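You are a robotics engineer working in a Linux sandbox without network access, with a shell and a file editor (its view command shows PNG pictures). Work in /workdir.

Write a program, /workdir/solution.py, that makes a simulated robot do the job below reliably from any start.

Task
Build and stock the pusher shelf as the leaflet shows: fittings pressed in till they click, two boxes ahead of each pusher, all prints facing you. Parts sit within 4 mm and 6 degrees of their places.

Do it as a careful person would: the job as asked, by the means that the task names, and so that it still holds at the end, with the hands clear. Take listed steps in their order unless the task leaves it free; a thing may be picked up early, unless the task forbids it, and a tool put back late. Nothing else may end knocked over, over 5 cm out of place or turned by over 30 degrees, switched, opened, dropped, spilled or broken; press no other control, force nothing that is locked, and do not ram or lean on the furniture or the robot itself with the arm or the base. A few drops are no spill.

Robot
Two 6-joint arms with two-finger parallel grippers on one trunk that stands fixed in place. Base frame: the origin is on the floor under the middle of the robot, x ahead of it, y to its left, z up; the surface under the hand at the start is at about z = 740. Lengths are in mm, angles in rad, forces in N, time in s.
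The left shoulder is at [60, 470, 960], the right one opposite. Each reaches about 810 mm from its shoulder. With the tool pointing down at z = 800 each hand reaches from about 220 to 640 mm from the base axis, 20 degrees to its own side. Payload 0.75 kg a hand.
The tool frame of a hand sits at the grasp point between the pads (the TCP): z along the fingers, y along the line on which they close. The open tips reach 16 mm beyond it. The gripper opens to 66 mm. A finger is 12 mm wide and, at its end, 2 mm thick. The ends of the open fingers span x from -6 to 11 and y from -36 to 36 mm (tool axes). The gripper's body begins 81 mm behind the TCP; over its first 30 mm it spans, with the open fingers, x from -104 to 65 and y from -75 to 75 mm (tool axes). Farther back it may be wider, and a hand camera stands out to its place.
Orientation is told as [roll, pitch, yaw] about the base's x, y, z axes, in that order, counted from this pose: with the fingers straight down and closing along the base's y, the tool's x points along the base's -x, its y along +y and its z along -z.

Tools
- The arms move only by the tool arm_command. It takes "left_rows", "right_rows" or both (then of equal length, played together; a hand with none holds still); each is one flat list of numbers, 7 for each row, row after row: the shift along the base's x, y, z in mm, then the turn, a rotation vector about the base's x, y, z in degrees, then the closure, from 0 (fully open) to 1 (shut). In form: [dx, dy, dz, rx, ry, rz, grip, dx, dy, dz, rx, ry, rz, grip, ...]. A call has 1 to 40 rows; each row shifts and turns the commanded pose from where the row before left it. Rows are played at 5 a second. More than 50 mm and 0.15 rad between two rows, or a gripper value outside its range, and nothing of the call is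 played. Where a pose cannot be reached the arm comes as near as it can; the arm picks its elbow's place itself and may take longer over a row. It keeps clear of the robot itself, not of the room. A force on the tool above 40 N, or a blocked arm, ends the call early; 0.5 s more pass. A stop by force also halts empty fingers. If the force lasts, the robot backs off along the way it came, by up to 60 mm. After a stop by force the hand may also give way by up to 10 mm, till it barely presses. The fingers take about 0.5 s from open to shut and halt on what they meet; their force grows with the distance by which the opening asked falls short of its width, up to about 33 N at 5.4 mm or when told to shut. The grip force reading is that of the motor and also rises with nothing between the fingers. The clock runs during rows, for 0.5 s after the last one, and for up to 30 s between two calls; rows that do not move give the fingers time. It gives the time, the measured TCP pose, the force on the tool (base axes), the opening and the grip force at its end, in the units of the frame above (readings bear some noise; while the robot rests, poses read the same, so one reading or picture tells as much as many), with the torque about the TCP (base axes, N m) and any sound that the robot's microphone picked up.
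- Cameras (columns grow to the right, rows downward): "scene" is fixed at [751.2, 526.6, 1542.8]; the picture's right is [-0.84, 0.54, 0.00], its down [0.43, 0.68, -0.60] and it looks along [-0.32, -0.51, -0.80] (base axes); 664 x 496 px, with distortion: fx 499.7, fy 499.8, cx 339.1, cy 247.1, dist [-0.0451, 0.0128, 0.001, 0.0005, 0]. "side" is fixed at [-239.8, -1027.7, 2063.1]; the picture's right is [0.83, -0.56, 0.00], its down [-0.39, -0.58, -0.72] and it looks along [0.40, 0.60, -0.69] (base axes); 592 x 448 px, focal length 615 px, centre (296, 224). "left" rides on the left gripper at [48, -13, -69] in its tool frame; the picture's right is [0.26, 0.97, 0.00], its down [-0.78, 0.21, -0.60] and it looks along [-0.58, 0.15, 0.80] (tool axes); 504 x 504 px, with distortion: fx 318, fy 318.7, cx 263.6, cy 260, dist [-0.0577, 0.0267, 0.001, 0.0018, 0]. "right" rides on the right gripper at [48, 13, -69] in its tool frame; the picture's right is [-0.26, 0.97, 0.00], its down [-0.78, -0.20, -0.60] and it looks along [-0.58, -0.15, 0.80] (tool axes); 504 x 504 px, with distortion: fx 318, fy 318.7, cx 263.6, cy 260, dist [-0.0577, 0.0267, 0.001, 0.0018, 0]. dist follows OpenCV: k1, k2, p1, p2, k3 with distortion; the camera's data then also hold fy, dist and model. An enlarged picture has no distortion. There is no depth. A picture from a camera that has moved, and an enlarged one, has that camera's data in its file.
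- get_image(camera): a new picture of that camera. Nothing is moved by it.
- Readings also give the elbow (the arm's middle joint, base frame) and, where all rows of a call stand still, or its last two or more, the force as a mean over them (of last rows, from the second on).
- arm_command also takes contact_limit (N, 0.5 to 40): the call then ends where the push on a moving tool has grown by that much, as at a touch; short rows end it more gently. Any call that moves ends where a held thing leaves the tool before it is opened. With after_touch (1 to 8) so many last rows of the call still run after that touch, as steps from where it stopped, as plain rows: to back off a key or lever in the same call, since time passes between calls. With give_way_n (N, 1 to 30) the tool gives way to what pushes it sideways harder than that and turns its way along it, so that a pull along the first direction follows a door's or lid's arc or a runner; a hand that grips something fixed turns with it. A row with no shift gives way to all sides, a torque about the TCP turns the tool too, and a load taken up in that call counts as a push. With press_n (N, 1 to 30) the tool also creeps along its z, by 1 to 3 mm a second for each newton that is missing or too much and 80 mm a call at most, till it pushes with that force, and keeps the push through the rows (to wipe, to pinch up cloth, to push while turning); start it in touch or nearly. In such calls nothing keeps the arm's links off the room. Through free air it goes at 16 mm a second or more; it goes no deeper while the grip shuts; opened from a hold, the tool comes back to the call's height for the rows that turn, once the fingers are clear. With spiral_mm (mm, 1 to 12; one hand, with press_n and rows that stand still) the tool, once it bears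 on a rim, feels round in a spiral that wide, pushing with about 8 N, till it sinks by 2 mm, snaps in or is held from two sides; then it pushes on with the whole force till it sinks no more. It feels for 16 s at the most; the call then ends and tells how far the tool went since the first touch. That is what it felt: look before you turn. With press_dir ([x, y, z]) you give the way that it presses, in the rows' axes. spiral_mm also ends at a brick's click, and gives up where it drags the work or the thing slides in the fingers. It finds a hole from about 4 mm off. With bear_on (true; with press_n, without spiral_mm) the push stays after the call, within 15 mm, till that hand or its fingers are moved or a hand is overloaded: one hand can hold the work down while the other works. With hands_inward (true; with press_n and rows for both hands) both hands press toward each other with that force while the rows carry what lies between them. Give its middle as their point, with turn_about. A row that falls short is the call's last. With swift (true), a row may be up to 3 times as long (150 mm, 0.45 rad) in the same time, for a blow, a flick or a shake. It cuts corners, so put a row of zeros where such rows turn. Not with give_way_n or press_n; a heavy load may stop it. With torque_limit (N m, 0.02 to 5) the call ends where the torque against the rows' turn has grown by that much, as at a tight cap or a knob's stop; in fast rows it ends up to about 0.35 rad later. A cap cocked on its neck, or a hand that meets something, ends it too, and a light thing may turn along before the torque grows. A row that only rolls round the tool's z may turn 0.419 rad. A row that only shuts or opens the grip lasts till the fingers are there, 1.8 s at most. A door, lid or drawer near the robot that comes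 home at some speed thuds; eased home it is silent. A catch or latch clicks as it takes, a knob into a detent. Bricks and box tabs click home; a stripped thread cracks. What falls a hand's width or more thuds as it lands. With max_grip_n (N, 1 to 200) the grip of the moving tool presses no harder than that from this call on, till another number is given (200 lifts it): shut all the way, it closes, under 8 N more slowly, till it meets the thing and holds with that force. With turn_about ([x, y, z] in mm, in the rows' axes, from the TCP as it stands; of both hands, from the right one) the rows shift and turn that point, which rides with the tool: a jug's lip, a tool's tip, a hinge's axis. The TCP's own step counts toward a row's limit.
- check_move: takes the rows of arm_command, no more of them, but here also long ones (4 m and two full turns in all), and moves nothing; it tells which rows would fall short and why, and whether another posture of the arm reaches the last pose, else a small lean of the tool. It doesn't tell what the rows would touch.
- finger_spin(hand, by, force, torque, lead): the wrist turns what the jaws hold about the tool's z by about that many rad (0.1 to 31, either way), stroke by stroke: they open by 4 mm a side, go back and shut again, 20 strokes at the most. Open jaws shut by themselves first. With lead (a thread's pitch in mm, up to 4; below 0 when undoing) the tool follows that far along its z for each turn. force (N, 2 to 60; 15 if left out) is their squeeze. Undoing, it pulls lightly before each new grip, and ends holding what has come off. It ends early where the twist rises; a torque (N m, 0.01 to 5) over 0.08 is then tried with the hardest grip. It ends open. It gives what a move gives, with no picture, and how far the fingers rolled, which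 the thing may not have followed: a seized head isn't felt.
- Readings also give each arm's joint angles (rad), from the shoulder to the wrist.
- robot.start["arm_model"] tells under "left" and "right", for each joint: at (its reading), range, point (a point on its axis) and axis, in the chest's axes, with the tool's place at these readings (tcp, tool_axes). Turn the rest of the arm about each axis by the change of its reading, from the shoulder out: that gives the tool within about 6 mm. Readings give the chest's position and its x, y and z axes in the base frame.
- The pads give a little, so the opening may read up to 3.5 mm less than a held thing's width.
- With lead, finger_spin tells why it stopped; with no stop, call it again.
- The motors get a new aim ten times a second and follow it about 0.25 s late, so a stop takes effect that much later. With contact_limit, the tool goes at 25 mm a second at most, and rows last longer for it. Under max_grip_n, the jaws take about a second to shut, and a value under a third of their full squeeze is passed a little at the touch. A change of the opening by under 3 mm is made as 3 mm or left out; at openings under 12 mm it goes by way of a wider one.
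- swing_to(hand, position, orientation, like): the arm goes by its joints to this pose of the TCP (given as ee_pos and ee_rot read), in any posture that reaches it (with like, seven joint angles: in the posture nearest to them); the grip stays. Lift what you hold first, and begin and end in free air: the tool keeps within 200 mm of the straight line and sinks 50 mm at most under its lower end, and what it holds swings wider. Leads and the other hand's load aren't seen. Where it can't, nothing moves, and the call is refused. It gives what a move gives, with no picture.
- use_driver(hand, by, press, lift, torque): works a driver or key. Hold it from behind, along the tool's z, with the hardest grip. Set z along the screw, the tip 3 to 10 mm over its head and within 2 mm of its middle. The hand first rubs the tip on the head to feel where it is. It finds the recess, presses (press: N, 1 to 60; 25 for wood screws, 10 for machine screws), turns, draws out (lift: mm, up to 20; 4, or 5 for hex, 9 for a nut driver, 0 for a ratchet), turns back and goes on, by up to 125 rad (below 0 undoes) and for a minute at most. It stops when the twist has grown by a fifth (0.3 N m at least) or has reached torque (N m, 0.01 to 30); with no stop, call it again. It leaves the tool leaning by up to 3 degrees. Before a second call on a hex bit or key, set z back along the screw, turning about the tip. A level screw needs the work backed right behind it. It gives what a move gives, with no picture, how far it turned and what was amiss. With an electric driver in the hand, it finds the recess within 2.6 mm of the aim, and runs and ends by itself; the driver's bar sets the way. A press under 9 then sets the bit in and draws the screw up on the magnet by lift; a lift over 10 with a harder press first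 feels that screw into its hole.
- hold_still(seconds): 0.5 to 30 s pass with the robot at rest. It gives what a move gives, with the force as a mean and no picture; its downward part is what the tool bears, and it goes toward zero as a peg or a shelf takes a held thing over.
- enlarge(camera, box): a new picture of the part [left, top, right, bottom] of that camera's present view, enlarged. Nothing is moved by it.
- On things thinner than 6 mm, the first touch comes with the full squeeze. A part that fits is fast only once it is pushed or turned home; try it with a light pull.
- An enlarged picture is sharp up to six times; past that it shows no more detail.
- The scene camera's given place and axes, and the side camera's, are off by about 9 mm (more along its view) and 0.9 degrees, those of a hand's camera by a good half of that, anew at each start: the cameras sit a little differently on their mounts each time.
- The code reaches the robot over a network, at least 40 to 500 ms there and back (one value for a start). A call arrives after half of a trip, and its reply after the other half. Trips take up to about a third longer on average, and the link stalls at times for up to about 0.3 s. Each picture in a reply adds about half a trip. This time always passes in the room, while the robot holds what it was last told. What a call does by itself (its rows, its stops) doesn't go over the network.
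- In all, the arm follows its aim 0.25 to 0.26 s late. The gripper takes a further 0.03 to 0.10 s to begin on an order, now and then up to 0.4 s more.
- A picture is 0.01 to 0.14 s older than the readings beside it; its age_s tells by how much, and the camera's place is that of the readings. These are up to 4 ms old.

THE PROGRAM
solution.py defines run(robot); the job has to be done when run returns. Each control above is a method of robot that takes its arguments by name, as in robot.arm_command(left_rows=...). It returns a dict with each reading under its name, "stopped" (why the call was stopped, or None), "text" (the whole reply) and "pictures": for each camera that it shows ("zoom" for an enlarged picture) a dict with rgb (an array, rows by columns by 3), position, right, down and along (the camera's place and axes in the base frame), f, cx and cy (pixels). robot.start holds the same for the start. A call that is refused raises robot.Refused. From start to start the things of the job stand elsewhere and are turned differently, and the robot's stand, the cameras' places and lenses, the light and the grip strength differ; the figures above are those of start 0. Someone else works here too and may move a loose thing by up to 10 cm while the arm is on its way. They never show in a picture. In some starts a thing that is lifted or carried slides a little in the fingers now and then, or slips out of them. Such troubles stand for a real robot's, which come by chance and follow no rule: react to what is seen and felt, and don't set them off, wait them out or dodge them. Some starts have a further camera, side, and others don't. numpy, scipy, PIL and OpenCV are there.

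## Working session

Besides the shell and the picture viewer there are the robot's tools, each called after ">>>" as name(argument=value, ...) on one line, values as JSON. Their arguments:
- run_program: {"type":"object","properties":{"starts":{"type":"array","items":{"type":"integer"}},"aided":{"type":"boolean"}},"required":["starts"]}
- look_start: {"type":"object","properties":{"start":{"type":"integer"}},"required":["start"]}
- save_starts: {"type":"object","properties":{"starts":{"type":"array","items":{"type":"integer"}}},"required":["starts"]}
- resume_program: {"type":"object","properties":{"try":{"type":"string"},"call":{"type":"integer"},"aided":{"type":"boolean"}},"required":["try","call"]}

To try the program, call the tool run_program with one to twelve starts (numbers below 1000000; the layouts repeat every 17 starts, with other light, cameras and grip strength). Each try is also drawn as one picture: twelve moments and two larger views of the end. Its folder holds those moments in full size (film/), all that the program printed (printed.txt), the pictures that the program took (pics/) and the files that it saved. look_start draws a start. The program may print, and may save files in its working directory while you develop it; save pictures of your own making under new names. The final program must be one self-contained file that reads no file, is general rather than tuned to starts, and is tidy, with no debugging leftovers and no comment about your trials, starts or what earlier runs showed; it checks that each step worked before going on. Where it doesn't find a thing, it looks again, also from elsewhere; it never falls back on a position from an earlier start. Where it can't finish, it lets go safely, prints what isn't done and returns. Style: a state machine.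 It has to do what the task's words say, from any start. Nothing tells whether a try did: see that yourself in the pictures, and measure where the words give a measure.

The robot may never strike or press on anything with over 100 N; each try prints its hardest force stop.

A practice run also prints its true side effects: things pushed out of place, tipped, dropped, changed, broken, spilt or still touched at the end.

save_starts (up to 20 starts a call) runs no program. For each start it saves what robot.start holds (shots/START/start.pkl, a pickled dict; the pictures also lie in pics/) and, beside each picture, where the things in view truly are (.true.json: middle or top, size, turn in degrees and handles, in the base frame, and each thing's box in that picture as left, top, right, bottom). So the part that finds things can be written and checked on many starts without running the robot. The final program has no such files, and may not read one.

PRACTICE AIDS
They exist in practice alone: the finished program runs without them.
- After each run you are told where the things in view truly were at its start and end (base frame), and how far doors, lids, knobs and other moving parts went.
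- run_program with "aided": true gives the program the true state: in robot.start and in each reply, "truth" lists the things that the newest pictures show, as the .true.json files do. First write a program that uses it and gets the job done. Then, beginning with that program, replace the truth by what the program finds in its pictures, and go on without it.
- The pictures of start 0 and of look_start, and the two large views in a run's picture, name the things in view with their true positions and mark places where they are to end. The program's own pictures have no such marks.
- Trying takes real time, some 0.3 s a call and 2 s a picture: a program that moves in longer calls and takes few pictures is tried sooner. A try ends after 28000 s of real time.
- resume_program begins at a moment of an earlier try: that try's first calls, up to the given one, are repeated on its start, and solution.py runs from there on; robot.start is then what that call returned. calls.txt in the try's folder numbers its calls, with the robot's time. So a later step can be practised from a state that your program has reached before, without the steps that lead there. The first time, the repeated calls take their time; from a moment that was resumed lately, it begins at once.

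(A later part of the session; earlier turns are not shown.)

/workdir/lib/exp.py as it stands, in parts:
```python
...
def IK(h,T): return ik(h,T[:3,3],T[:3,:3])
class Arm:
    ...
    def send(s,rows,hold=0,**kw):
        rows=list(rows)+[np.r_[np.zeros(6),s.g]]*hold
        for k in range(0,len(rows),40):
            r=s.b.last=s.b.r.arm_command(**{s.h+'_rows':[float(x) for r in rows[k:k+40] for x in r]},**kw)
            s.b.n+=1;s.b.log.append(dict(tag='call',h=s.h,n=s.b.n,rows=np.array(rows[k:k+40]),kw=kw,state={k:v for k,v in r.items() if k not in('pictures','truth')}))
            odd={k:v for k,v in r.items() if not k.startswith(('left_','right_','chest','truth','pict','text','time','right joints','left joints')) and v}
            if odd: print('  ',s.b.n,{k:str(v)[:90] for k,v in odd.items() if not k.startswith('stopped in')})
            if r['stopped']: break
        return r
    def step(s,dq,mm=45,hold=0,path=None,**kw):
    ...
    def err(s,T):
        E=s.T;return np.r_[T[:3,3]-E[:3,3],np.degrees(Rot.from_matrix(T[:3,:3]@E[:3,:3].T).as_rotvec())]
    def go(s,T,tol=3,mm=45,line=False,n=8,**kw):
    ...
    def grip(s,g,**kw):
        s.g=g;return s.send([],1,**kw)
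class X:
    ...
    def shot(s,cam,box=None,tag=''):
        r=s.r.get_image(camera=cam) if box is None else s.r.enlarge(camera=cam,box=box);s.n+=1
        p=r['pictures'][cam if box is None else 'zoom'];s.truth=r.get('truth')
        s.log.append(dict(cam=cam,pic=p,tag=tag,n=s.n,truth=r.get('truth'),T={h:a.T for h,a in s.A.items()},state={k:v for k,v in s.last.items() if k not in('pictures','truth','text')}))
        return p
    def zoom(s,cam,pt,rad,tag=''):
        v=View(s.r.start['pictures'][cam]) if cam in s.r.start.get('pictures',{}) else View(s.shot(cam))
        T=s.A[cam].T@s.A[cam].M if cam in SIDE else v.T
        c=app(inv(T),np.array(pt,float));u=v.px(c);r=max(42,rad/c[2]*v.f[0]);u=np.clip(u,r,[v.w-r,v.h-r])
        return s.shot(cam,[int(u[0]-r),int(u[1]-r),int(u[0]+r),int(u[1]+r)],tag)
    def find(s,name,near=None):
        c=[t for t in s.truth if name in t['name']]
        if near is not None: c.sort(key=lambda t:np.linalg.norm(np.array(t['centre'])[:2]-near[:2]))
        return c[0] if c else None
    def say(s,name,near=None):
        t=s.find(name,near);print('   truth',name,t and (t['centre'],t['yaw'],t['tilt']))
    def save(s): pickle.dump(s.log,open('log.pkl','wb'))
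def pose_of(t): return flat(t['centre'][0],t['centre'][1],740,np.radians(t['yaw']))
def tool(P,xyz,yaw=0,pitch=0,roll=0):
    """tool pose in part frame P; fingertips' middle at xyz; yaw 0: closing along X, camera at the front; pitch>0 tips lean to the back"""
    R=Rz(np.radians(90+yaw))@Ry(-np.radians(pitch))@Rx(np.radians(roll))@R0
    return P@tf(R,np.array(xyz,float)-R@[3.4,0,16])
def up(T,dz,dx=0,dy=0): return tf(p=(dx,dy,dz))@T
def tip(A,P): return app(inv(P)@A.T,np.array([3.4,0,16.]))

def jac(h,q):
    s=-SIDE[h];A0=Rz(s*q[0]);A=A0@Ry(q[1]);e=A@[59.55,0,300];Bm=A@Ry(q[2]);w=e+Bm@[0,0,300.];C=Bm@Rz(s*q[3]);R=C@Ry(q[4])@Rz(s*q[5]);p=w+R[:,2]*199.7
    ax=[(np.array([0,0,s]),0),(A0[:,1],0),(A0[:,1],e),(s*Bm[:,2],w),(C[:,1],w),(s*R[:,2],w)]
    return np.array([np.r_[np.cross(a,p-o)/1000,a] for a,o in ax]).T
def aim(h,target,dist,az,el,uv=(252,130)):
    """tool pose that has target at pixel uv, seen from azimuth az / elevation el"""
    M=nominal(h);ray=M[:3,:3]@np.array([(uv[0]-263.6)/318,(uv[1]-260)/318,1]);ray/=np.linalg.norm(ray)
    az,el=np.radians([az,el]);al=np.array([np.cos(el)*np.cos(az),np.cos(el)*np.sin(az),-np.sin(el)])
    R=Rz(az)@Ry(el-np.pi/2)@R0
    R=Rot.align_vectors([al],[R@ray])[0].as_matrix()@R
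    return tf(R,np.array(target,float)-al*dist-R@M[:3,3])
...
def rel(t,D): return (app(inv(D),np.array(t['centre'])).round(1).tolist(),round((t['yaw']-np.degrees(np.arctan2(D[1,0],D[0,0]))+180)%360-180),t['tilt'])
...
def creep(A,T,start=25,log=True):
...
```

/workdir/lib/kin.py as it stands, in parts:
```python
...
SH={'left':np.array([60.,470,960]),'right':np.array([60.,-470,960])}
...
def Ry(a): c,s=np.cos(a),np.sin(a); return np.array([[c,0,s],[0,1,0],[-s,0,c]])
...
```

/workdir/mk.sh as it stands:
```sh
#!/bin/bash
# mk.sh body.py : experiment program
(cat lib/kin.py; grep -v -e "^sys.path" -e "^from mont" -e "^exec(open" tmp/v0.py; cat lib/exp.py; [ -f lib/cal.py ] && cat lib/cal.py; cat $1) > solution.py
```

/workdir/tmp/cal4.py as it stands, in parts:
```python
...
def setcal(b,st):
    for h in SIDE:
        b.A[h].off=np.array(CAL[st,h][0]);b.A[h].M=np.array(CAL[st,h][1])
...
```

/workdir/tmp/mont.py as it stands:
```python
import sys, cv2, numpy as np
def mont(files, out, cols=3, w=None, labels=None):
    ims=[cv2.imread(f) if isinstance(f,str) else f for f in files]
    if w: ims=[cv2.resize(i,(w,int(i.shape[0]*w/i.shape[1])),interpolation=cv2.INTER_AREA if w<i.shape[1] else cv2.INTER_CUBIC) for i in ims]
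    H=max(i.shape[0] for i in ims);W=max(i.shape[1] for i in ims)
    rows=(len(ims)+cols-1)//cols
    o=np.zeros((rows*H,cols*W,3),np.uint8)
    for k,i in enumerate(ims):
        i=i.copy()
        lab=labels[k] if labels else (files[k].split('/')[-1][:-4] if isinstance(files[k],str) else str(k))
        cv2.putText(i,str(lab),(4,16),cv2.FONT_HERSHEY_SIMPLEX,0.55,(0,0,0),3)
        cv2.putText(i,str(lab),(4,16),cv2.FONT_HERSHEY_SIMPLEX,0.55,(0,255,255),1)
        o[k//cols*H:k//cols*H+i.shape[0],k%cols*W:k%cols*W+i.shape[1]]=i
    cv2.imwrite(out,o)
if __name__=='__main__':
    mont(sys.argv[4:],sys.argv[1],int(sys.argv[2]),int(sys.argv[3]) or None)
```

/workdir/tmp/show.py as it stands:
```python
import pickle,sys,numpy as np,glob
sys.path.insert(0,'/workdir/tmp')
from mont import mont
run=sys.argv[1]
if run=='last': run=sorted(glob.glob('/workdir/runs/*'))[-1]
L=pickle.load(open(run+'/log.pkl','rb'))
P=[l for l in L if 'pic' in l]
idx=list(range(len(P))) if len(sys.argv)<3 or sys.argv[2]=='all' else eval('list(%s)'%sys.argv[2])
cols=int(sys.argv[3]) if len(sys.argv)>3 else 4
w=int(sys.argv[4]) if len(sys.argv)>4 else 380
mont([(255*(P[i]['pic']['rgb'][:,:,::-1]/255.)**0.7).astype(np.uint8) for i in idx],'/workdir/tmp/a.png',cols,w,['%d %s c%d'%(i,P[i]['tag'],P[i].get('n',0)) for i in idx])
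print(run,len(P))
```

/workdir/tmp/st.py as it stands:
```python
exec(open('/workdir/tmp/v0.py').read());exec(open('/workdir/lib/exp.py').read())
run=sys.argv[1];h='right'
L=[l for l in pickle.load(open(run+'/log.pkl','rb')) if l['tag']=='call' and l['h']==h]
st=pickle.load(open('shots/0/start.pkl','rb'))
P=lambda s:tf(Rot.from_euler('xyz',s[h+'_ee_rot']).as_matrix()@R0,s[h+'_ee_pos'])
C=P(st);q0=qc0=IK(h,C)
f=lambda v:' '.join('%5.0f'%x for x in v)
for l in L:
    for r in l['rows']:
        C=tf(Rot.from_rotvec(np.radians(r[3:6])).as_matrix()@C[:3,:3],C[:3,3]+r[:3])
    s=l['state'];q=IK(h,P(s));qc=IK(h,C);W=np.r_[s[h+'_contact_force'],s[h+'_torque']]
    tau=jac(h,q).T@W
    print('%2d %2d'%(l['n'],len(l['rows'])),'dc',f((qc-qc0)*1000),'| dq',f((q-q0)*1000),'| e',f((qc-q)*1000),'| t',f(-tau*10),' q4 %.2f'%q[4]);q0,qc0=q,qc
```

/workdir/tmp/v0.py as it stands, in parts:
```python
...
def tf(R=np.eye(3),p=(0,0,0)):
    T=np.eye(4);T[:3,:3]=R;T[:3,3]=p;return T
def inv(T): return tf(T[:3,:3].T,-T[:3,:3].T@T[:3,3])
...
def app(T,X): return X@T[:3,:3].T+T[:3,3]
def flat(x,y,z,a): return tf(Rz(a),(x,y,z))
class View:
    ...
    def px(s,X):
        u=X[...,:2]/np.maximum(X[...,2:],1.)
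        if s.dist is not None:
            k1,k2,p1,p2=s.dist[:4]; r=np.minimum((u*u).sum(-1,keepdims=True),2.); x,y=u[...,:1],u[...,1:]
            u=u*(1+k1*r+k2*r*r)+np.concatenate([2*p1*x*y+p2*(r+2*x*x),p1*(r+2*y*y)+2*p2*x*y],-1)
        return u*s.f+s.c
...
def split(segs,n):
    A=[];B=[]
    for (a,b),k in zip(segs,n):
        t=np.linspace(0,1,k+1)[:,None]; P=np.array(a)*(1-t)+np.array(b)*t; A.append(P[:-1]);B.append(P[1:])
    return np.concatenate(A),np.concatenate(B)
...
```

>>> resume_program(try="019_start0", call=21, aided=true)

```text
start 0: the program ran to its end; ended at 52 s after 7 calls; force stops 0; side effects: push deck is still touched; push track1 is still touched; picture: runs/020_start0/film.png
truly, at the start (base frame, mm): pusher shelf deck middle [493.0, -25.0, 748.0], turned -90.0 degrees; eye cream box middle [364.0, 176.0, 781.0], turned -174.0 degrees; eye cream box middle [455.0, -206.0, 781.0], turned -36.0 degrees; neck cream box middle [609.0, 360.0, 781.0], turned 85.0 degrees; neck cream box middle [392.0, -316.0, 781.0], turned 159.0 degrees; hand cream box middle [335.0, 313.0, 781.0], turned 103.0 degrees; hand cream box middle [294.0, -343.0, 781.0], turned -167.0 degrees; price strip middle [288.0, -48.0, 764.0], turned -84.0 degrees; lane divider middle [557.0, 194.0, 745.0], turned 132.0 degrees; lane divider middle [629.0, 57.0, 745.0], turned -3.0 degrees; lane divider middle [411.0, 274.0, 745.0], turned 162.0 degrees; lane divider middle [533.0, 292.0, 762.0], turned -86.0 degrees; front fence middle [328.0, -44.0, 771.0], turned -84.0 degrees; pusher track middle [585.0, -178.0, 750.0], turned 97.0 degrees; pusher track middle [570.0, -254.0, 750.0], turned -96.0 degrees; pusher track middle [498.0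, -364.0, 751.0], turned -155.0 degrees
truly, at the end (base frame, mm): pusher shelf deck middle [491.0, -29.0, 748.0], turned -89.0 degrees; eye cream box middle [364.0, 176.0, 781.0], turned -174.0 degrees; eye cream box middle [455.0, -206.0, 781.0], turned -36.0 degrees; neck cream box middle [609.0, 360.0, 781.0], turned 85.0 degrees; neck cream box middle [392.0, -316.0, 781.0], turned 159.0 degrees; hand cream box middle [335.0, 313.0, 781.0], turned 103.0 degrees; hand cream box middle [294.0, -343.0, 781.0], turned -167.0 degrees; price strip middle [288.0, -48.0, 764.0], turned -84.0 degrees; lane divider middle [557.0, 194.0, 745.0], turned 132.0 degrees; lane divider middle [629.0, 57.0, 745.0], turned -3.0 degrees; lane divider middle [411.0, 274.0, 745.0], turned 162.0 degrees; lane divider middle [533.0, 292.0, 762.0], turned -86.0 degrees; front fence middle [328.0, -44.0, 771.0], turned -84.0 degrees; pusher track middle [585.0, -178.0, 750.0], turned 97.0 degrees; pusher track middle [501.0, -70.0, 763.0], turned -89.0 degrees; pusher track middle [498.0, -364.0, 751.0], turned -155.0 degrees
   1 {'the right tool went since the first touch': '[-3.1, -3.0, -2.8]'}
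chest axes: [[1.0, 0.0, 0.0003], [0.0, 1.0, 0.0], [-0.0003, 0.0, 1.0]]
([45.0, 7.0, 21.0], 1, 1) [45.46  8.23 16.3 ] [ 0.6  1.5 15. ] 28.8 [491.0, -29.0, 748.0] 47.6
chest axes: [[1.0, 0.0, 0.0008], [0.0, 1.0, 0.0002], [-0.0008, -0.0002, 1.0]]
([45.0, 8.0, 21.0], 1, 1) [45.2   8.66 16.01] [-11.9 -10.2  29.4] 28.8 [491.0, -29.0, 748.0] 51.1
```

```bash
cd /workdir; python3 tmp/show.py last "[1,3]" 2 500
```

```text
/workdir/runs/020_start0 4
```

View /workdir/tmp/a.png

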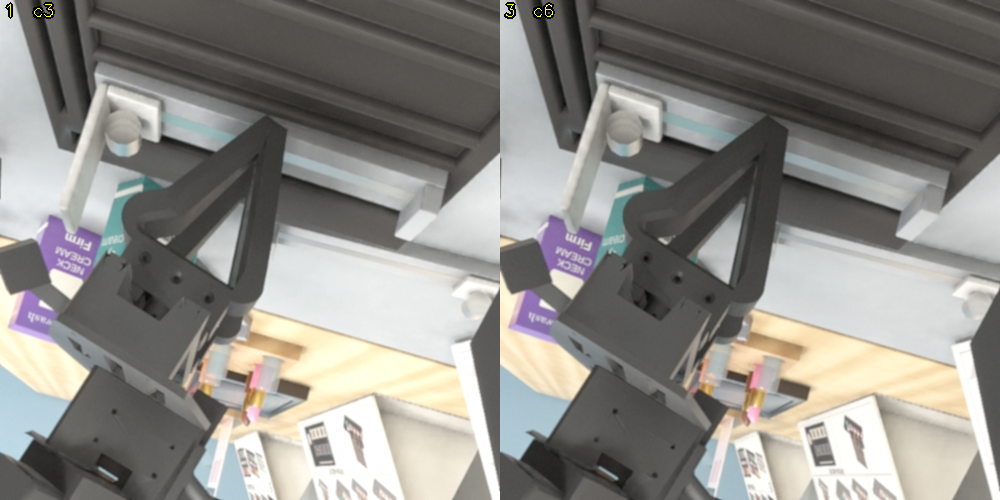

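```bash
cd /workdir; cat > tmp/e.py <<'E'
def run(robot):
    b=X(robot);setcal(b,0);L,R=b.A['left'],b.A['right']
    D=flat(491,-29,742,np.radians(-89));R.g=1
    b.last=robot.hold_still(seconds=0.5)
    def look(z=False):
        b.shot('left');t=b.find('track',R.T[:3,3]);print(rel(t,D),tip(R,D),R.F,R.w,b.find('deck')['centre'],b.last['time'])
        if z: b.shot('left',[150,90,370,310])
    R.send([],6,press_n=2,press_dir=[0,0,-1]);print(R.F)
    R.grip(0.3);R.go(up(R.T,30),n=0);look();R.grip(1)
    T=tool(D,(42,8,23),pitch=15);creep(R,T)
    for k in range(12):
        r=R.send([np.r_[0,0,-2,0,0,0,1]]*2,hold=3);print(tip(R,D),b.last['right_mean force'])
        if b.last['right_mean force'][2]>33: break
    look(1)
    b.save()
E
./mk.sh tmp/e.py
```

```text
(no output)
```

>>> resume_program(try="020_start0", call=25, aided=true)

```text
start 0: the program crashed; ended at 83 s after 23 calls; force stops 1, the hardest at 40 N; side effects: push track1 is still touched; picture: runs/021_start0/film.png
truly, at the start (base frame, mm): pusher shelf deck middle [493.0, -25.0, 748.0], turned -90.0 degrees; eye cream box middle [364.0, 176.0, 781.0], turned -174.0 degrees; eye cream box middle [455.0, -206.0, 781.0], turned -36.0 degrees; neck cream box middle [609.0, 360.0, 781.0], turned 85.0 degrees; neck cream box middle [392.0, -316.0, 781.0], turned 159.0 degrees; hand cream box middle [335.0, 313.0, 781.0], turned 103.0 degrees; hand cream box middle [294.0, -343.0, 781.0], turned -167.0 degrees; price strip middle [288.0, -48.0, 764.0], turned -84.0 degrees; lane divider middle [557.0, 194.0, 745.0], turned 132.0 degrees; lane divider middle [629.0, 57.0, 745.0], turned -3.0 degrees; lane divider middle [411.0, 274.0, 745.0], turned 162.0 degrees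; lane divider middle [533.0, 292.0, 762.0], turned -86.0 degrees; front fence middle [328.0, -44.0, 771.0], turned -84.0 degrees; pusher track middle [585.0, -178.0, 750.0], turned 97.0 degrees; pusher track middle [570.0, -254.0, 750.0], turned -96.0 degrees; pusher track middle [498.0, -364.0, 751.0], turned -155.0 degrees
truly, at the end (base frame, mm): pusher shelf deck middle [491.0, -29.0, 748.0], turned -89.0 degrees; eye cream box middle [364.0, 176.0, 781.0], turned -174.0 degrees; eye cream box middle [455.0, -206.0, 781.0], turned -36.0 degrees; neck cream box middle [609.0, 360.0, 781.0], turned 85.0 degrees; neck cream box middle [392.0, -316.0, 781.0], turned 159.0 degrees; hand cream box middle [335.0, 313.0, 781.0], turned 103.0 degrees; hand cream box middle [294.0, -343.0, 781.0], turned -167.0 degrees; price strip middle [288.0, -48.0, 764.0], turned -84.0 degrees; lane divider middle [557.0, 194.0, 745.0], turned 132.0 degrees; lane divider middle [629.0, 57.0, 745.0], turned -3.0 degrees; lane divider middle [411.0, 274.0, 745.0], turned 162.0 degrees; lane divider middle [533.0, 292.0, 762.0], turned -86.0 degrees; front fence middle [328.0, -44.0, 771.0], turned -84.0 degrees; pusher track middle [585.0, -178.0, 750.0], turned 97.0 degrees; pusher track middle [500.0, -71.0, 762.0], turned -89.0 degrees; pusher track middle [498.0, -364.0, 751.0], turned -155.0 degrees
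[5.  6.1 3. ]
([42.2, 8.3, 21.0], 0, 0) [45.79  1.59 35.7 ] [ 2.9  2.6 -2.3] 45.8 [491.0, -29.0, 748.0] 54.6
creep [  0.1  -1.  -10.4] [ 0.5  1.1 -2.6] [-1.8 -1.1 -1.8] [0.3 0.7 1.1] [-0.1  0.4  0.1]
[42.7   7.76 21.95] [3.15, 4.37, 0.48]
[42.07  8.57 22.06] [2.28, 2.63, 1.08]
[41.1   9.77 22.08] [0.31, 0.77, 1.69]
[41.   10.12 21.68] [-0.47, 0.62, 7.05]
[40.49 10.67 21.78] [-1.64, -0.78, 8.5]
[39.96 11.38 21.39] [-2.89, -1.8, 11.26]
[39.24 11.96 21.1 ] [-5.36, -4.03, 15.82]
[39.16 12.08 21.  ] [-9.78, -8.07, 19.84]
   19 {'heard': 'snap'}
[38.77 12.76 20.3 ] [-8.69, -6.5, 21.74]
[38.65 13.   20.1 ] [-11.2, -9.01, 25.28]
[38.56 13.08 20.1 ] [-17.45, -15.54, 28.79]
   22 {'stopped': 'stopped in row 3 (right hand): the force on the tool passed its limit at 40 N (the reading', 'stops so far': '1, the hardest at 40 N'}
Traceback (most recent call last):
  File "solution.py", line 348, in run
    r=R.send([np.r_[0,0,-2,0,0,0,1]]*2,hold=3);print(tip(R,D),b.last['right_mean force'])
                                                              ~~~~~~^^^^^^^^^^^^^^^^^^^^
KeyError: 'right_mean force'
```

```bash
cd /workdir; cat runs/020*/calls.txt | tail -9
```

```text
20 26.6 s get_image
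21 27.0 s enlarge
22 28.4 s hold_still
23 47.6 s arm_command
24 47.8 s get_image
25 48.2 s enlarge
26 51.1 s arm_command
27 51.4 s get_image
28 51.8 s enlarge
```

```bash
cd /workdir
cat > tmp/lay.py <<'E'
import json,glob
exec(open('/workdir/tmp/v0.py').read())
def things(st):
    out={}
    for f in glob.glob(f'/workdir/shots/{st}/pics/*.true.json'):
        for t in json.load(open(f))['things']: out[t['name'],tuple(t['centre'])]=t
    return list(out.values())
COL={'eye':(160,160,0),'neck':(200,0,130),'hand':(0,130,255),'deck':(0,0,0),'track':(100,100,100),'divider':(255,120,0),'fence':(0,160,0),'strip':(0,0,255)}
def lay(st,k=0.36):
    im=np.full((int(640*k),int(1100*k),3),255,np.uint8);px=lambda P:np.c_[(550-P[:,1])*k,(820-P[:,0])*k].astype(np.int32)
    for h in SH: cv2.circle(im,tuple(px(SH[h][None])[0]),int(600*k),(220,220,220),1)
    for t in things(st):
        c=[v for n,v in COL.items() if n in t['name']][0];P=flat(*t['centre'],np.radians(t['yaw']));a,b=np.array(t['size'][:2])/2
        if t['tilt']>45: a=22
        box=lambda x0,x1,y0,y1:px(app(P,np.array([[x0,y0,0],[x1,y0,0],[x1,y1,0],[x0,y1,0.]])))
        cv2.polylines(im,[box(-a,a,-b,b)],True,c,1,cv2.LINE_AA)
        if 'divider' not in t['name']: cv2.polylines(im,[box(-a,a,-b,-b+3)],True,c,2,cv2.LINE_AA)
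        if 'fence' in t['name']: cv2.polylines(im,[box(-100,150,-55,15)],True,(0,160,220),1,cv2.LINE_AA)
    cv2.rectangle(im,(0,0),(im.shape[1]-1,im.shape[0]-1),(0,0,0))
    return im
if __name__=='__main__': mont([lay(s) for s in range(17)],'tmp/a.png',4)
E
python3 tmp/lay.py
```

```text
(no output)
```

View /workdir/tmp/a.png

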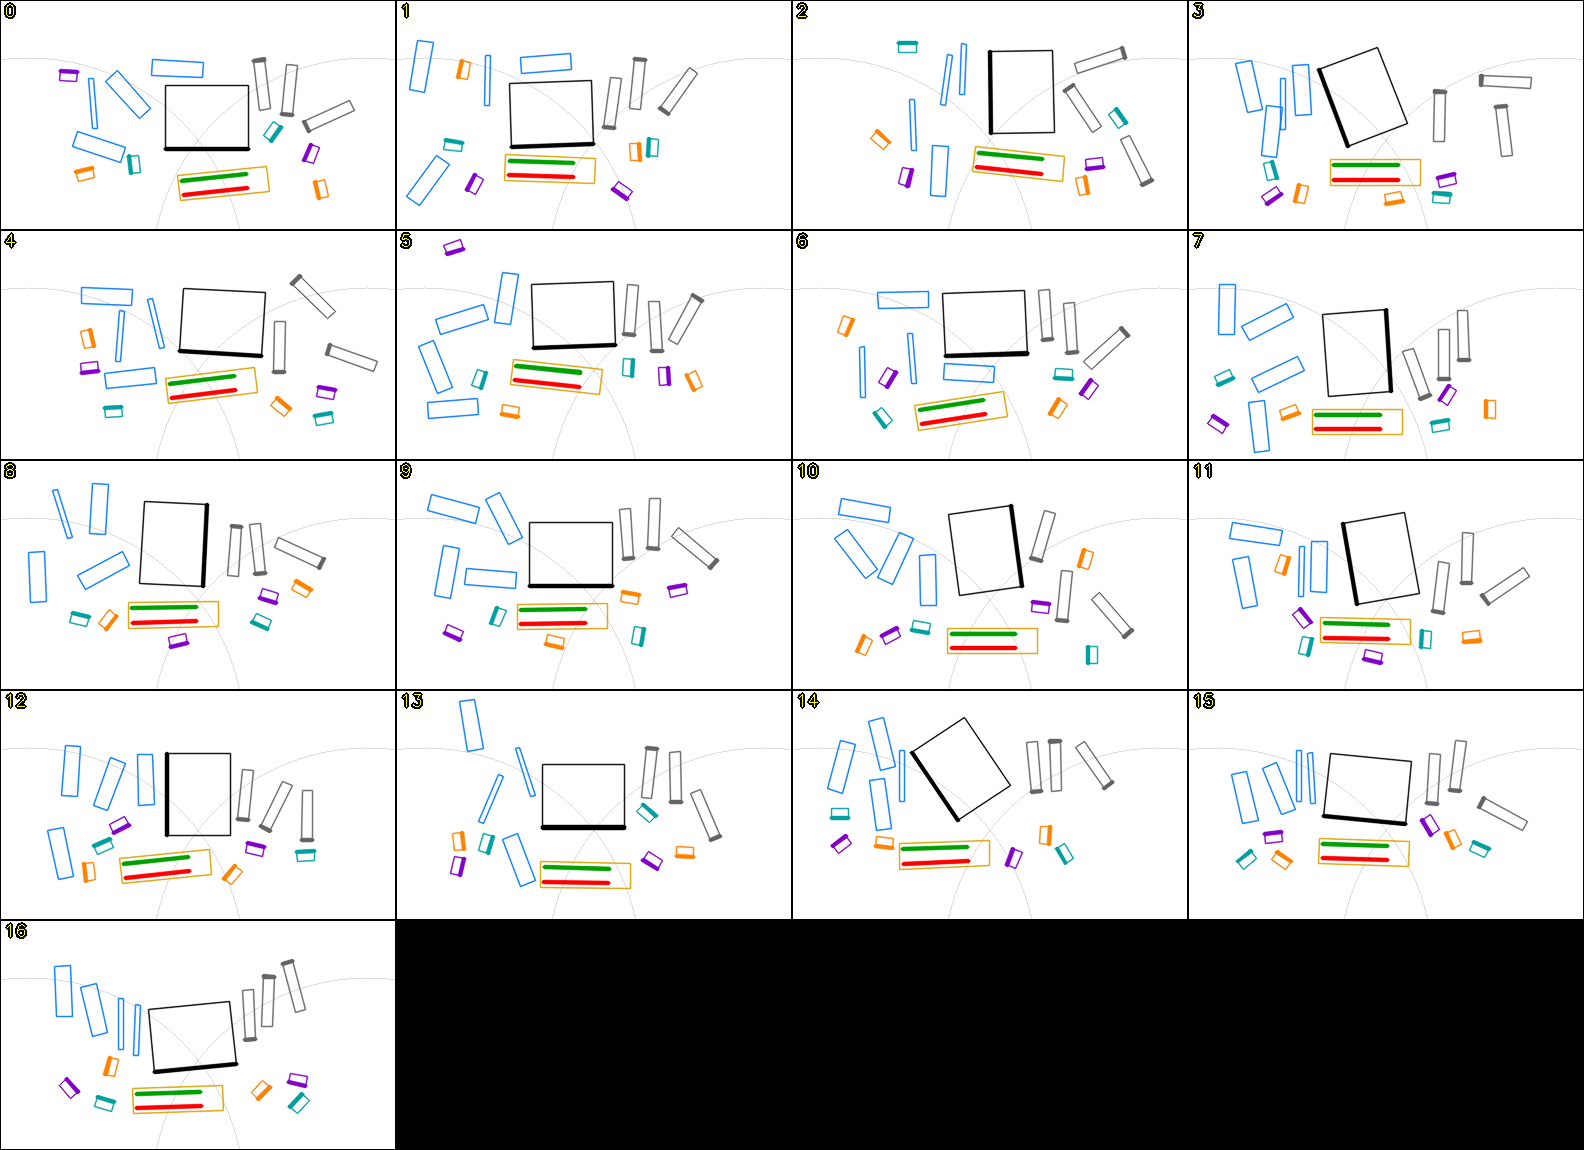

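```bash
cd /workdir; cat > tmp/top.py <<'E'
exec(open('/workdir/tmp/lay.py').read().split("if __name__")[0])
def top(v,z=740,k=0.36,x0=1000,x1=180,y0=600,y1=-600):
    xs=np.arange(x0,x1,-1/k);ys=np.arange(y0,y1,-1/k);P=np.stack(np.meshgrid(xs,ys,indexing='ij'),-1);P=np.dstack([P,np.full(P.shape[:2],z)])
    u=v.px(app(inv(v.T),P)).astype(np.float32)
    im=cv2.remap(v.rgb[:,:,::-1].copy(),u,None,cv2.INTER_LINEAR)
    for x in range(200,1001,100): cv2.line(im,(0,int((x0-x)*k)),(8,int((x0-x)*k)),(0,0,255));cv2.putText(im,str(x),(9,int((x0-x)*k)+4),0,.3,(0,0,255))
    return im
if __name__=='__main__':
    S=eval(sys.argv[1]);cam=sys.argv[2]
    mont([top(View(pickle.load(open(f'shots/{s}/start.pkl','rb'))['pictures'][cam])) for s in S],'tmp/a.png',4,None,[str(s) for s in S])
E
python3 tmp/top.py "[0,1,2,3,5,7,8,10,11,12,13,14]" side
```

```text
(no output)
```

View /workdir/tmp/a.png

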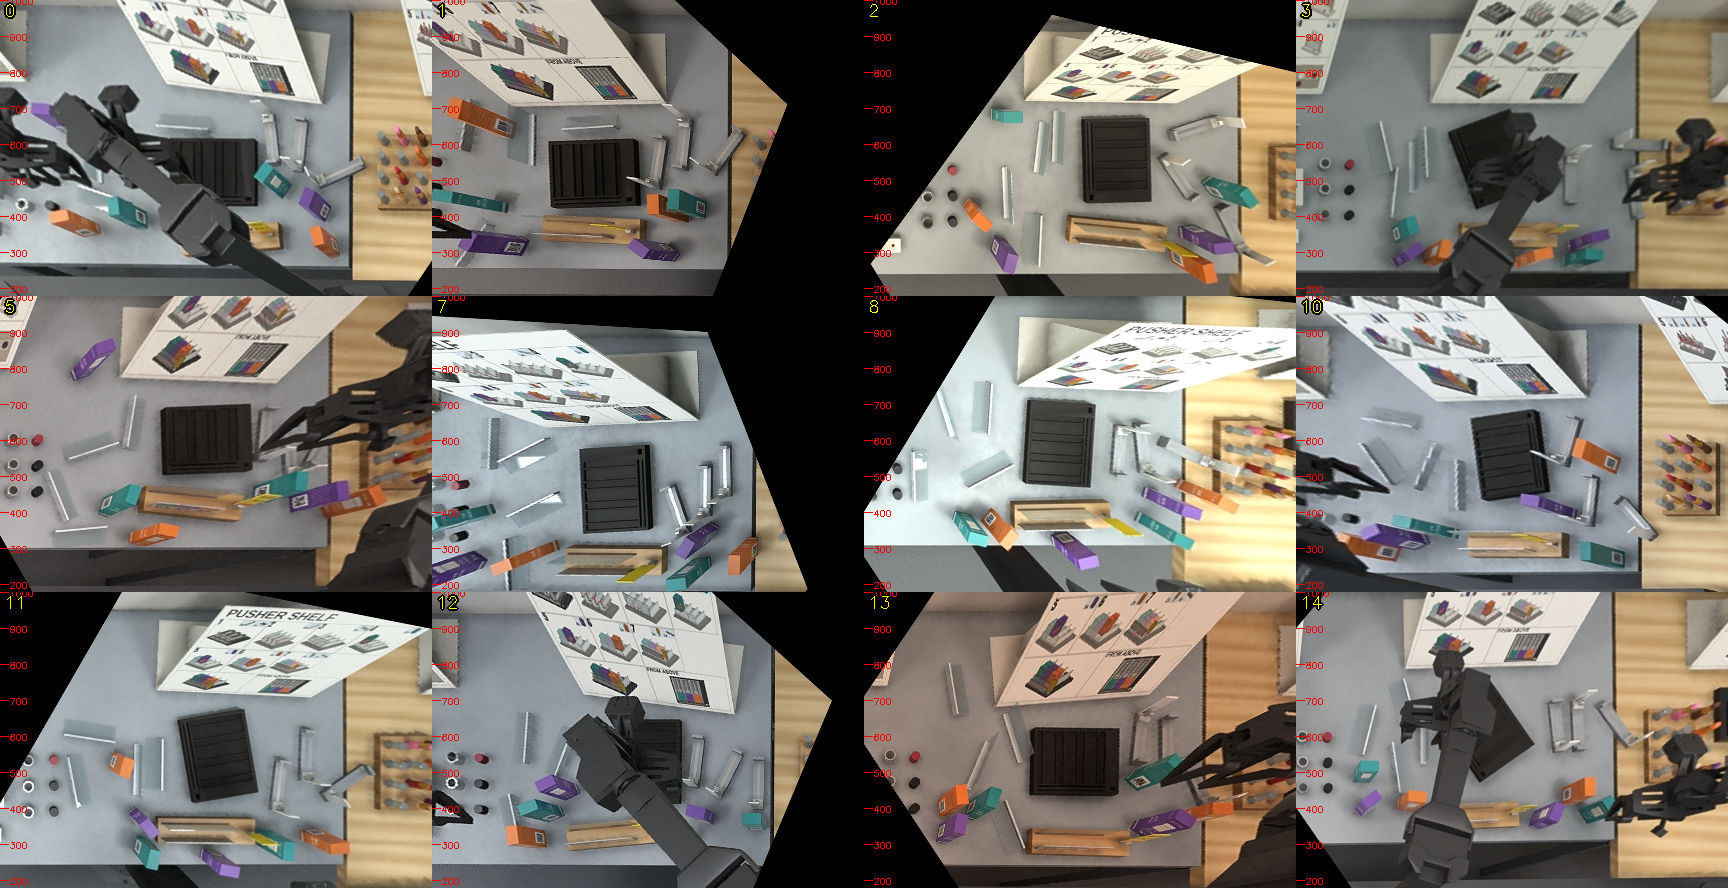

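```bash
cd /workdir; python3 - <<'E'
exec(open('/workdir/tmp/lay.py').read().split("if __name__")[0])
for s in range(17):
    T=things(s);d=[t for t in T if 'deck' in t['name']][0];f=[t for t in T if 'fence' in t['name']][0]
    print(s,d['centre'][:2],d['yaw'],f['centre'][:2],f['yaw'])
E
cat > tmp/e.py <<'E'
def run(robot):
    b=X(robot);setcal(b,2);L,R=b.A['left'],b.A['right']
    b.truth=robot.get_image(camera='side')['truth']
    D=up(pose_of(b.find('deck')),1)
    G=tool(np.eye(4),(42,30,12.5),yaw=180,pitch=0)
    print(IK('right',D@G),IK('right',D@flat(0,0,0,np.pi/2)@G))
    R.g=0.2;R.go(up(D@G,100),n=0);creep(R,D@G);print(tip(R,D))
    R.grip(1);print(R.w)
    for k in range(1,7):
        Dk=up(D,-2,-3*k,-10*k)@flat(0,0,0,np.radians(15*k))
        R.step(IK('right',Dk@G)-R.off-R.q,10);b.shot('side');b.say('deck');print(R.err(Dk@G),R.F,b.last['right_torque'],R.w)
    for k in range(2):
        R.step(IK('right',Dk@G)-R.off-R.q,10);b.shot('side');b.say('deck');print(R.err(Dk@G),R.F,b.last['right_torque'],R.w)
    R.grip(0.2);R.go(up(R.T,100),n=0)
    b.save()
E
./mk.sh tmp/e.py
```

```text
0 [493.0, -25.0] -90.0 [328.0, -44.0] -84.0
1 [503.0, 118.0] -88.0 [371.0, 146.0] -92.0
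2 [564.0, -88.0] -179.0 [387.0, -57.0] -96.0
3 [551.0, 65.0] -159.0 [361.0, 55.0] -90.0
4 [564.0, -68.0] -93.0 [404.0, -11.0] -83.0
5 [584.0, 56.0] -88.0 [434.0, 127.0] -96.0
6 [560.0, 14.0] -88.0 [334.0, 108.0] -81.0
7 [478.0, 80.0] 4.0 [307.0, 105.0] -90.0
8 [586.0, 67.0] -3.0 [410.0, 94.0] -89.0
9 [557.0, 64.0] -90.0 [405.0, 113.0] -89.0
10 [569.0, 12.0] 8.0 [338.0, 18.0] -90.0
11 [546.0, 15.0] -170.0 [365.0, 82.0] -91.0
12 [529.0, -1.0] -180.0 [347.0, 117.0] -84.0
13 [525.0, 28.0] -90.0 [326.0, 48.0] -91.0
14 [601.0, 80.0] -146.0 [381.0, 152.0] -88.0
15 [545.0, 51.0] -96.0 [390.0, 86.0] -92.0
16 [495.0, 16.0] -84.0 [340.0, 82.0] -88.0
```

>>> run_program(starts=[2], aided=true)

```text
start 2: the program ran to its end; ended at 25 s after 24 calls; force stops 0; side effects: none; picture: runs/022_start2/film.png
truly, at the start (base frame, mm): pusher shelf deck middle [564.0, -88.0, 748.0], turned -179.0 degrees; eye cream box middle [689.0, 229.0, 781.0], turned 90.0 degrees; eye cream box middle [490.0, -354.0, 781.0], turned 37.0 degrees; neck cream box middle [329.0, 235.0, 781.0], turned -15.0 degrees; neck cream box middle [366.0, -291.0, 781.0], turned -84.0 degrees; hand cream box middle [431.0, 305.0, 781.0], turned 48.0 degrees; hand cream box middle [304.0, -256.0, 781.0], turned 12.0 degrees; price strip middle [347.0, -53.0, 764.0], turned -96.0 degrees; lane divider middle [598.0, 121.0, 762.0], turned -97.0 degrees; lane divider middle [345.0, 141.0, 745.0], turned 87.0 degrees; lane divider middle [628.0, 76.0, 762.0], turned -92.0 degrees; lane divider middle [473.0, 214.0, 762.0], turned -88.0 degrees; front fence middle [387.0, -57.0, 771.0], turned -96.0 degrees; pusher track middle [375.0, -406.0, 750.0], turned -64.0 degrees; pusher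 track middle [518.0, -258.0, 750.0], turned 124.0 degrees; pusher track middle [652.0, -305.0, 750.0], turned 18.0 degrees
truly, at the end (base frame, mm): pusher shelf deck middle [557.0, -135.0, 748.0], turned -110.0 degrees; eye cream box middle [689.0, 229.0, 781.0], turned 90.0 degrees; eye cream box middle [490.0, -355.0, 781.0], turned 35.0 degrees; neck cream box middle [329.0, 235.0, 781.0], turned -15.0 degrees; neck cream box middle [366.0, -291.0, 781.0], turned -84.0 degrees; hand cream box middle [431.0, 305.0, 781.0], turned 48.0 degrees; hand cream box middle [304.0, -256.0, 781.0], turned 12.0 degrees; price strip middle [347.0, -53.0, 764.0], turned -96.0 degrees; lane divider middle [598.0, 121.0, 762.0], turned -97.0 degrees; lane divider middle [345.0, 141.0, 745.0], turned 87.0 degrees; lane divider middle [628.0, 76.0, 762.0], turned -92.0 degrees; lane divider middle [473.0, 214.0, 762.0], turned -88.0 degrees; front fence middle [387.0, -57.0, 771.0], turned -96.0 degrees; pusher track middle [375.0, -406.0, 750.0], turned -64.0 degrees; pusher track middle [558.0, -299.0, 750.0], turned 105.0 degrees; pusher track middle [652.0, -305.0, 750.0], turned 18.0 degrees
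[ 0.65  1.09  0.75  0.    1.31 -0.93] None
creep [ -2.6  -0.4 -13.3] [2.6 1.4 0.8] [-0.1 -0.3 -0.3]
[44.65 31.32 11.73]
41.0
   truth deck ([565.0, -94.0, 748.0], -172.0, 0)
[ 3.31 -6.46 -1.45 -0.47 -0.46  0.51] [ 4.   6.2 -0.6] [0.09, 0.03, -0.43] 43.0
   truth deck ([568.0, -105.0, 748.0], -160.0, 0)
[-0.9  -2.25 -1.49 -0.55  0.09  0.01] [ 6.6  8.9 -0.9] [-0.19, 0.28, -0.6] 44.2
   truth deck ([568.0, -120.0, 748.0], -148.0, 0)
[-1.61  4.29 -1.73 -0.44 -0.45  0.46] [5.1 5.8 0.7] [-0.16, 0.11, -0.64] 45.2
   truth deck ([569.0, -129.0, 748.0], -135.0, 0)
[-3.75  5.95 -1.78 -0.2   0.19  1.24] [-7.7 -3.1 -0.2] [-0.06, -0.06, -0.75] 45.8
   truth deck ([565.0, -131.0, 748.0], -123.0, 0)
[-2.83  1.57 -1.2  -0.44  0.31  0.17] [1.8 0.7 4.4] [-0.11, 0.07, -1.08] 47.5
   truth deck ([559.0, -134.0, 748.0], -110.0, 0)
[-0.5  -1.91 -1.14 -0.32 -0.02  0.1 ] [-1.1  0.6  6.3] [0.26, 0.2, -1.1] 48.5
   truth deck ([559.0, -134.0, 748.0], -110.0, 0)
[-0.29 -1.79 -1.21 -0.46  0.32 -0.23] [8.1 6.6 3. ] [-0.24, 0.12, -1.09] 48.5
   truth deck ([558.0, -134.0, 748.0], -109.0, 0)
[ 0.01 -1.71 -1.24 -0.33  0.04 -0.24] [-6.3 -2.2  3.5] [0.31, 0.01, -0.68] 48.5
```

```bash
cd /workdir
sed -i "s#shots/0/start.pkl#shots/'+run.split('start')[-1]+'/start.pkl#" tmp/st.py; python3 tmp/st.py runs/019_start0; python3 tmp/st.py runs/021_start0
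```

```text
 2  8 dc  -431   494  -176  -185  -551  -201 | dq  -429   489  -149  -178  -557  -197 | e    -1     5   -27    -7     6    -4 | t     2    -2   -19    -2   -14    -1  q4 0.99
 3  2 dc    15   109    64   -28  -166    53 | dq     9   104    62   -31  -183    48 | e     5    10   -26    -4    23     1 | t    -4    10     8    -0     2     0  q4 0.81
 4  2 dc   -17    10   -44    10    27   -22 | dq   -10    10   -33    10    29   -21 | e    -1    10   -37    -4    21     0 | t     5     0   -16     0   -11    -0  q4 0.84
 5  3 dc    17    26    34   -17   -51    32 | dq     8    23    20   -12   -51    17 | e     7    13   -23    -9    22    15 | t     0     8     6     0     2    -0  q4 0.78
 6  2 dc   -15    11     1     1   -14   -13 | dq    -6     9     3    -0   -11    -4 | e    -1    15   -25    -7    18     5 | t    -0     8     2     0    -1     0  q4 0.77
 7  1 dc    14     7   -22    -1    -3     3 | dq     6     5    -7    -3     2     2 | e     7    17   -40    -5    13     6 | t     8    -5   -16     2   -11     1  q4 0.77
 8  1 dc   -14     3    24    -1    -6    -1 | dq    -5     8     1     5   -10    -3 | e    -2    12   -18   -11    17     9 | t     4     7     2     1    -1     0  q4 0.77
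 9  1 dc     0     0     0     0     0     0 | dq    -0     2    -2    -1     3     2 | e    -1    10   -16   -11    13     7 | t    -3    21    10    -1     1    -1  q4 0.77
11  9 dc    15  -212  -104    35   282   -56 | dq     8  -187   -83    35   277   -59 | e     6   -15   -37   -10    19     9 | t    -1   -16    -7    -1     1    -0  q4 1.05
13  5 dc   343   237  -419   -48   236   230 | dq   352   200  -393   -53   217   231 | e    -2    21   -63    -5    38     8 | t     2   -11   -25    -2   -20     0  q4 1.26
14  2 dc   -17    78   142     8  -201    40 | dq   -12    79   122    -2  -189    46 | e    -7    20   -42     5    26     2 | t    -1     9     8     1     3     0  q4 1.07
15  2 dc    18    10   -39     3    14   -22 | dq    10    15   -32     5    14   -11 | e     2    15   -49     3    25    -9 | t     3   -13   -26    -1   -17    -0  q4 1.09
16  3 dc   -15    15    47   -11   -51    22 | dq   -10    11    35    -7   -51     6 | e    -3    19   -36    -1    25     6 | t    -2     3     3     1     1     1  q4 1.04
17  2 dc    18    12   -23    -2    -7     9 | dq    13    18   -17    -3     2    14 | e     2    13   -42    -0    16     1 | t     6   -12   -21     0   -15     0  q4 1.04
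18  1 dc   -16   -24    34     2   -13   -14 | dq    -8    -1    27    -0   -20    -4 | e    -6   -10   -35     2    23    -9 | t    -3    -2    16    -0    15    -1  q4 1.02Traceback (most recent call last):
  File "/workdir/tmp/st.py", line 3, in <module>
    L=[l for l in pickle.load(open(run+'/log.pkl','rb')) if l['tag']=='call' and l['h']==h]
                              ~~~~^^^^^^^^^^^^^^^^^^^^^
FileNotFoundError: [Errno 2] No such file or directory: 'runs/021_start0/log.pkl'
```

```bash
cd /workdir; sed -i 's/^PLAY=.*/PLAY=np.array([4,12,7,3,2,5])*1e-3/' lib/exp.py; cat >> lib/exp.py <<'E'
def fine(A,T,pt,n=8,tol=0.7,log=True):
    """bring the point pt (tool frame) and the yaw to their goal by wrist and shoulder only"""
    es=[]
    for i in range(n):
        E=A.T;p=app(E,pt);e=np.r_[app(T,pt)-p,Rot.from_matrix(T[:3,:3]@E[:3,:3].T).as_rotvec()[2]*70];es.append(e.round(1))
        if abs(e).max()<tol or i==n-1: break
        J=jac(A.h,A.q+A.off);J=np.r_[J[:3]*1000+np.cross(J[3:].T,p-E[:3,3]).T,J[5:]*70]
        if e[2]<-2.5: e[2]*=0.65
        use=[1,3,4,5] if (e[2]<-0.3 or e[2]>2) else [3,4,5];rows=[0,1,2,3] if len(use)==4 else [0,1,3]
        if np.hypot(*e[:2])>3: use=[0,1,2,3,4,5];dq=IK(A.h,up(T,(app(E,pt)-app(T,pt))[2]+e[2]))-A.off-A.q
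        else: dq=np.zeros(6);dq[use]=np.linalg.solve(J[rows][:,use],e[rows])
        A.step(dq,8)
    if log: print('fine',*es,A.err(T)[3:].round(1))
def land(A,T,pt=np.array([3.4,0,16]),**kw):
    A.go(up(T,25),tol=5,n=1);A.step(IK(A.h,up(T,9))-A.off-A.q,10);fine(A,T,pt,**kw)
E
cat > tmp/e.py <<'E'
def run(robot):
    b=X(robot);setcal(b,0);L,R=b.A['left'],b.A['right']
    R.go(aim('right',(411,274,745),420,80,35),n=0)
    P=flat(411,274,746.5,np.radians(162))@tf(Ry(np.radians(98)))@tf(p=(0,0,-22))
    F=flat(411,274,741.5,np.radians(162))
    T=tool(F,(0,35,2),yaw=180,pitch=0);print(IK('left',T))
    L.g=0.1;L.go(up(T,100),n=0);land(L,T)
    L.step(IK('left',up(L.T,-5))-L.off-L.q,3);print(tip(L,F),L.F)
    b.shot('left');b.zoom('right',(411,274,745),90)
    L.grip(1);print(L.w,b.last['left_finger_force']);b.shot('left');b.zoom('right',(411,274,745),90)
    G=inv(L.T)@P
    L.go(up(T,120),n=0,line=True);print(L.w);b.shot('left');b.zoom('right',L.T[:3,3],90);b.say('divider',L.T[:3,3])
    np.save('G.npy',G);print(G)
    b.save()
E
./mk.sh tmp/e.py
```

```text
(no output)
```

>>> run_program(starts=[0], aided=true)

```text
start 0: the program ran to its end; ended at 23 s after 20 calls; force stops 0; side effects: push divider2 is still touched; picture: runs/023_start0/film.png
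truly, at the start (base frame, mm): pusher shelf deck middle [493.0, -25.0, 748.0], turned -90.0 degrees; eye cream box middle [364.0, 176.0, 781.0], turned -174.0 degrees; eye cream box middle [455.0, -206.0, 781.0], turned -36.0 degrees; neck cream box middle [609.0, 360.0, 781.0], turned 85.0 degrees; neck cream box middle [392.0, -316.0, 781.0], turned 159.0 degrees; hand cream box middle [335.0, 313.0, 781.0], turned 103.0 degrees; hand cream box middle [294.0, -343.0, 781.0], turned -167.0 degrees; price strip middle [288.0, -48.0, 764.0], turned -84.0 degrees; lane divider middle [557.0, 194.0, 745.0], turned 132.0 degrees; lane divider middle [629.0, 57.0, 745.0], turned -3.0 degrees; lane divider middle [411.0, 274.0, 745.0], turned 162.0 degrees; lane divider middle [533.0, 292.0, 762.0], turned -86.0 degrees; front fence middle [328.0, -44.0, 771.0], turned -84.0 degrees; pusher track middle [585.0, -178.0, 750.0], turned 97.0 degrees; pusher track middle [570.0, -254.0, 750.0], turned -96.0 degrees; pusher track middle [498.0, -364.0, 751.0], turned -155.0 degrees
truly, at the end (base frame, mm): pusher shelf deck middle [493.0, -25.0, 748.0], turned -90.0 degrees; eye cream box middle [364.0, 176.0, 781.0], turned -174.0 degrees; eye cream box middle [455.0, -206.0, 781.0], turned -36.0 degrees; neck cream box middle [609.0, 360.0, 781.0], turned 85.0 degrees; neck cream box middle [392.0, -316.0, 781.0], turned 159.0 degrees; hand cream box middle [335.0, 313.0, 781.0], turned 103.0 degrees; hand cream box middle [294.0, -343.0, 781.0], turned -167.0 degrees; price strip middle [288.0, -48.0, 764.0], turned -84.0 degrees; lane divider middle [557.0, 194.0, 745.0], turned 132.0 degrees; lane divider middle [629.0, 57.0, 745.0], turned -3.0 degrees; lane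 divider middle [407.0, 276.0, 866.0], turned 169.0 degrees; lane divider middle [533.0, 292.0, 762.0], turned -86.0 degrees; front fence middle [328.0, -44.0, 771.0], turned -84.0 degrees; pusher track middle [585.0, -178.0, 750.0], turned 97.0 degrees; pusher track middle [570.0, -254.0, 750.0], turned -96.0 degrees; pusher track middle [498.0, -364.0, 751.0], turned -155.0 degrees
[ 0.59  0.56  1.85 -0.    0.73  1.84]
fine [-0.7  0.2 -9.6  0.4] [-1.  -0.1 -3.5 -0.5] [-0.7 -0.1 -1.5 -0.3] [-0.9  0.1 -1.6 -0.3] [-0.7  1.6 -1.2  0.4] [ 0.9 -1.3  1.6  0.2] [-0.7 -0.3  1.8  0.1] [-0.   0.4  1.5 -0.4] [ 0.2 -0.7 -0.3]
[ 0.54 35.08 -0.85] [-4.4  4.6  7.8]
43.0 33.0
43.0
   truth divider ([407.0, 276.0, 866.0], 169.0, 93)
[[ -0.01   1.    -0.01 -31.81]
 [ -0.14   0.01   0.99 -20.26]
 [  0.99   0.01   0.14   6.32]
 [  0.     0.     0.     1.  ]]
```

```bash
cd /workdir; python3 tmp/show.py last "[0,2,4,1,3,5]" 3 400; tail -1 runs/023*/calls.txt
```

```text
/workdir/runs/023_start0 6
20 22.9 s enlarge
```

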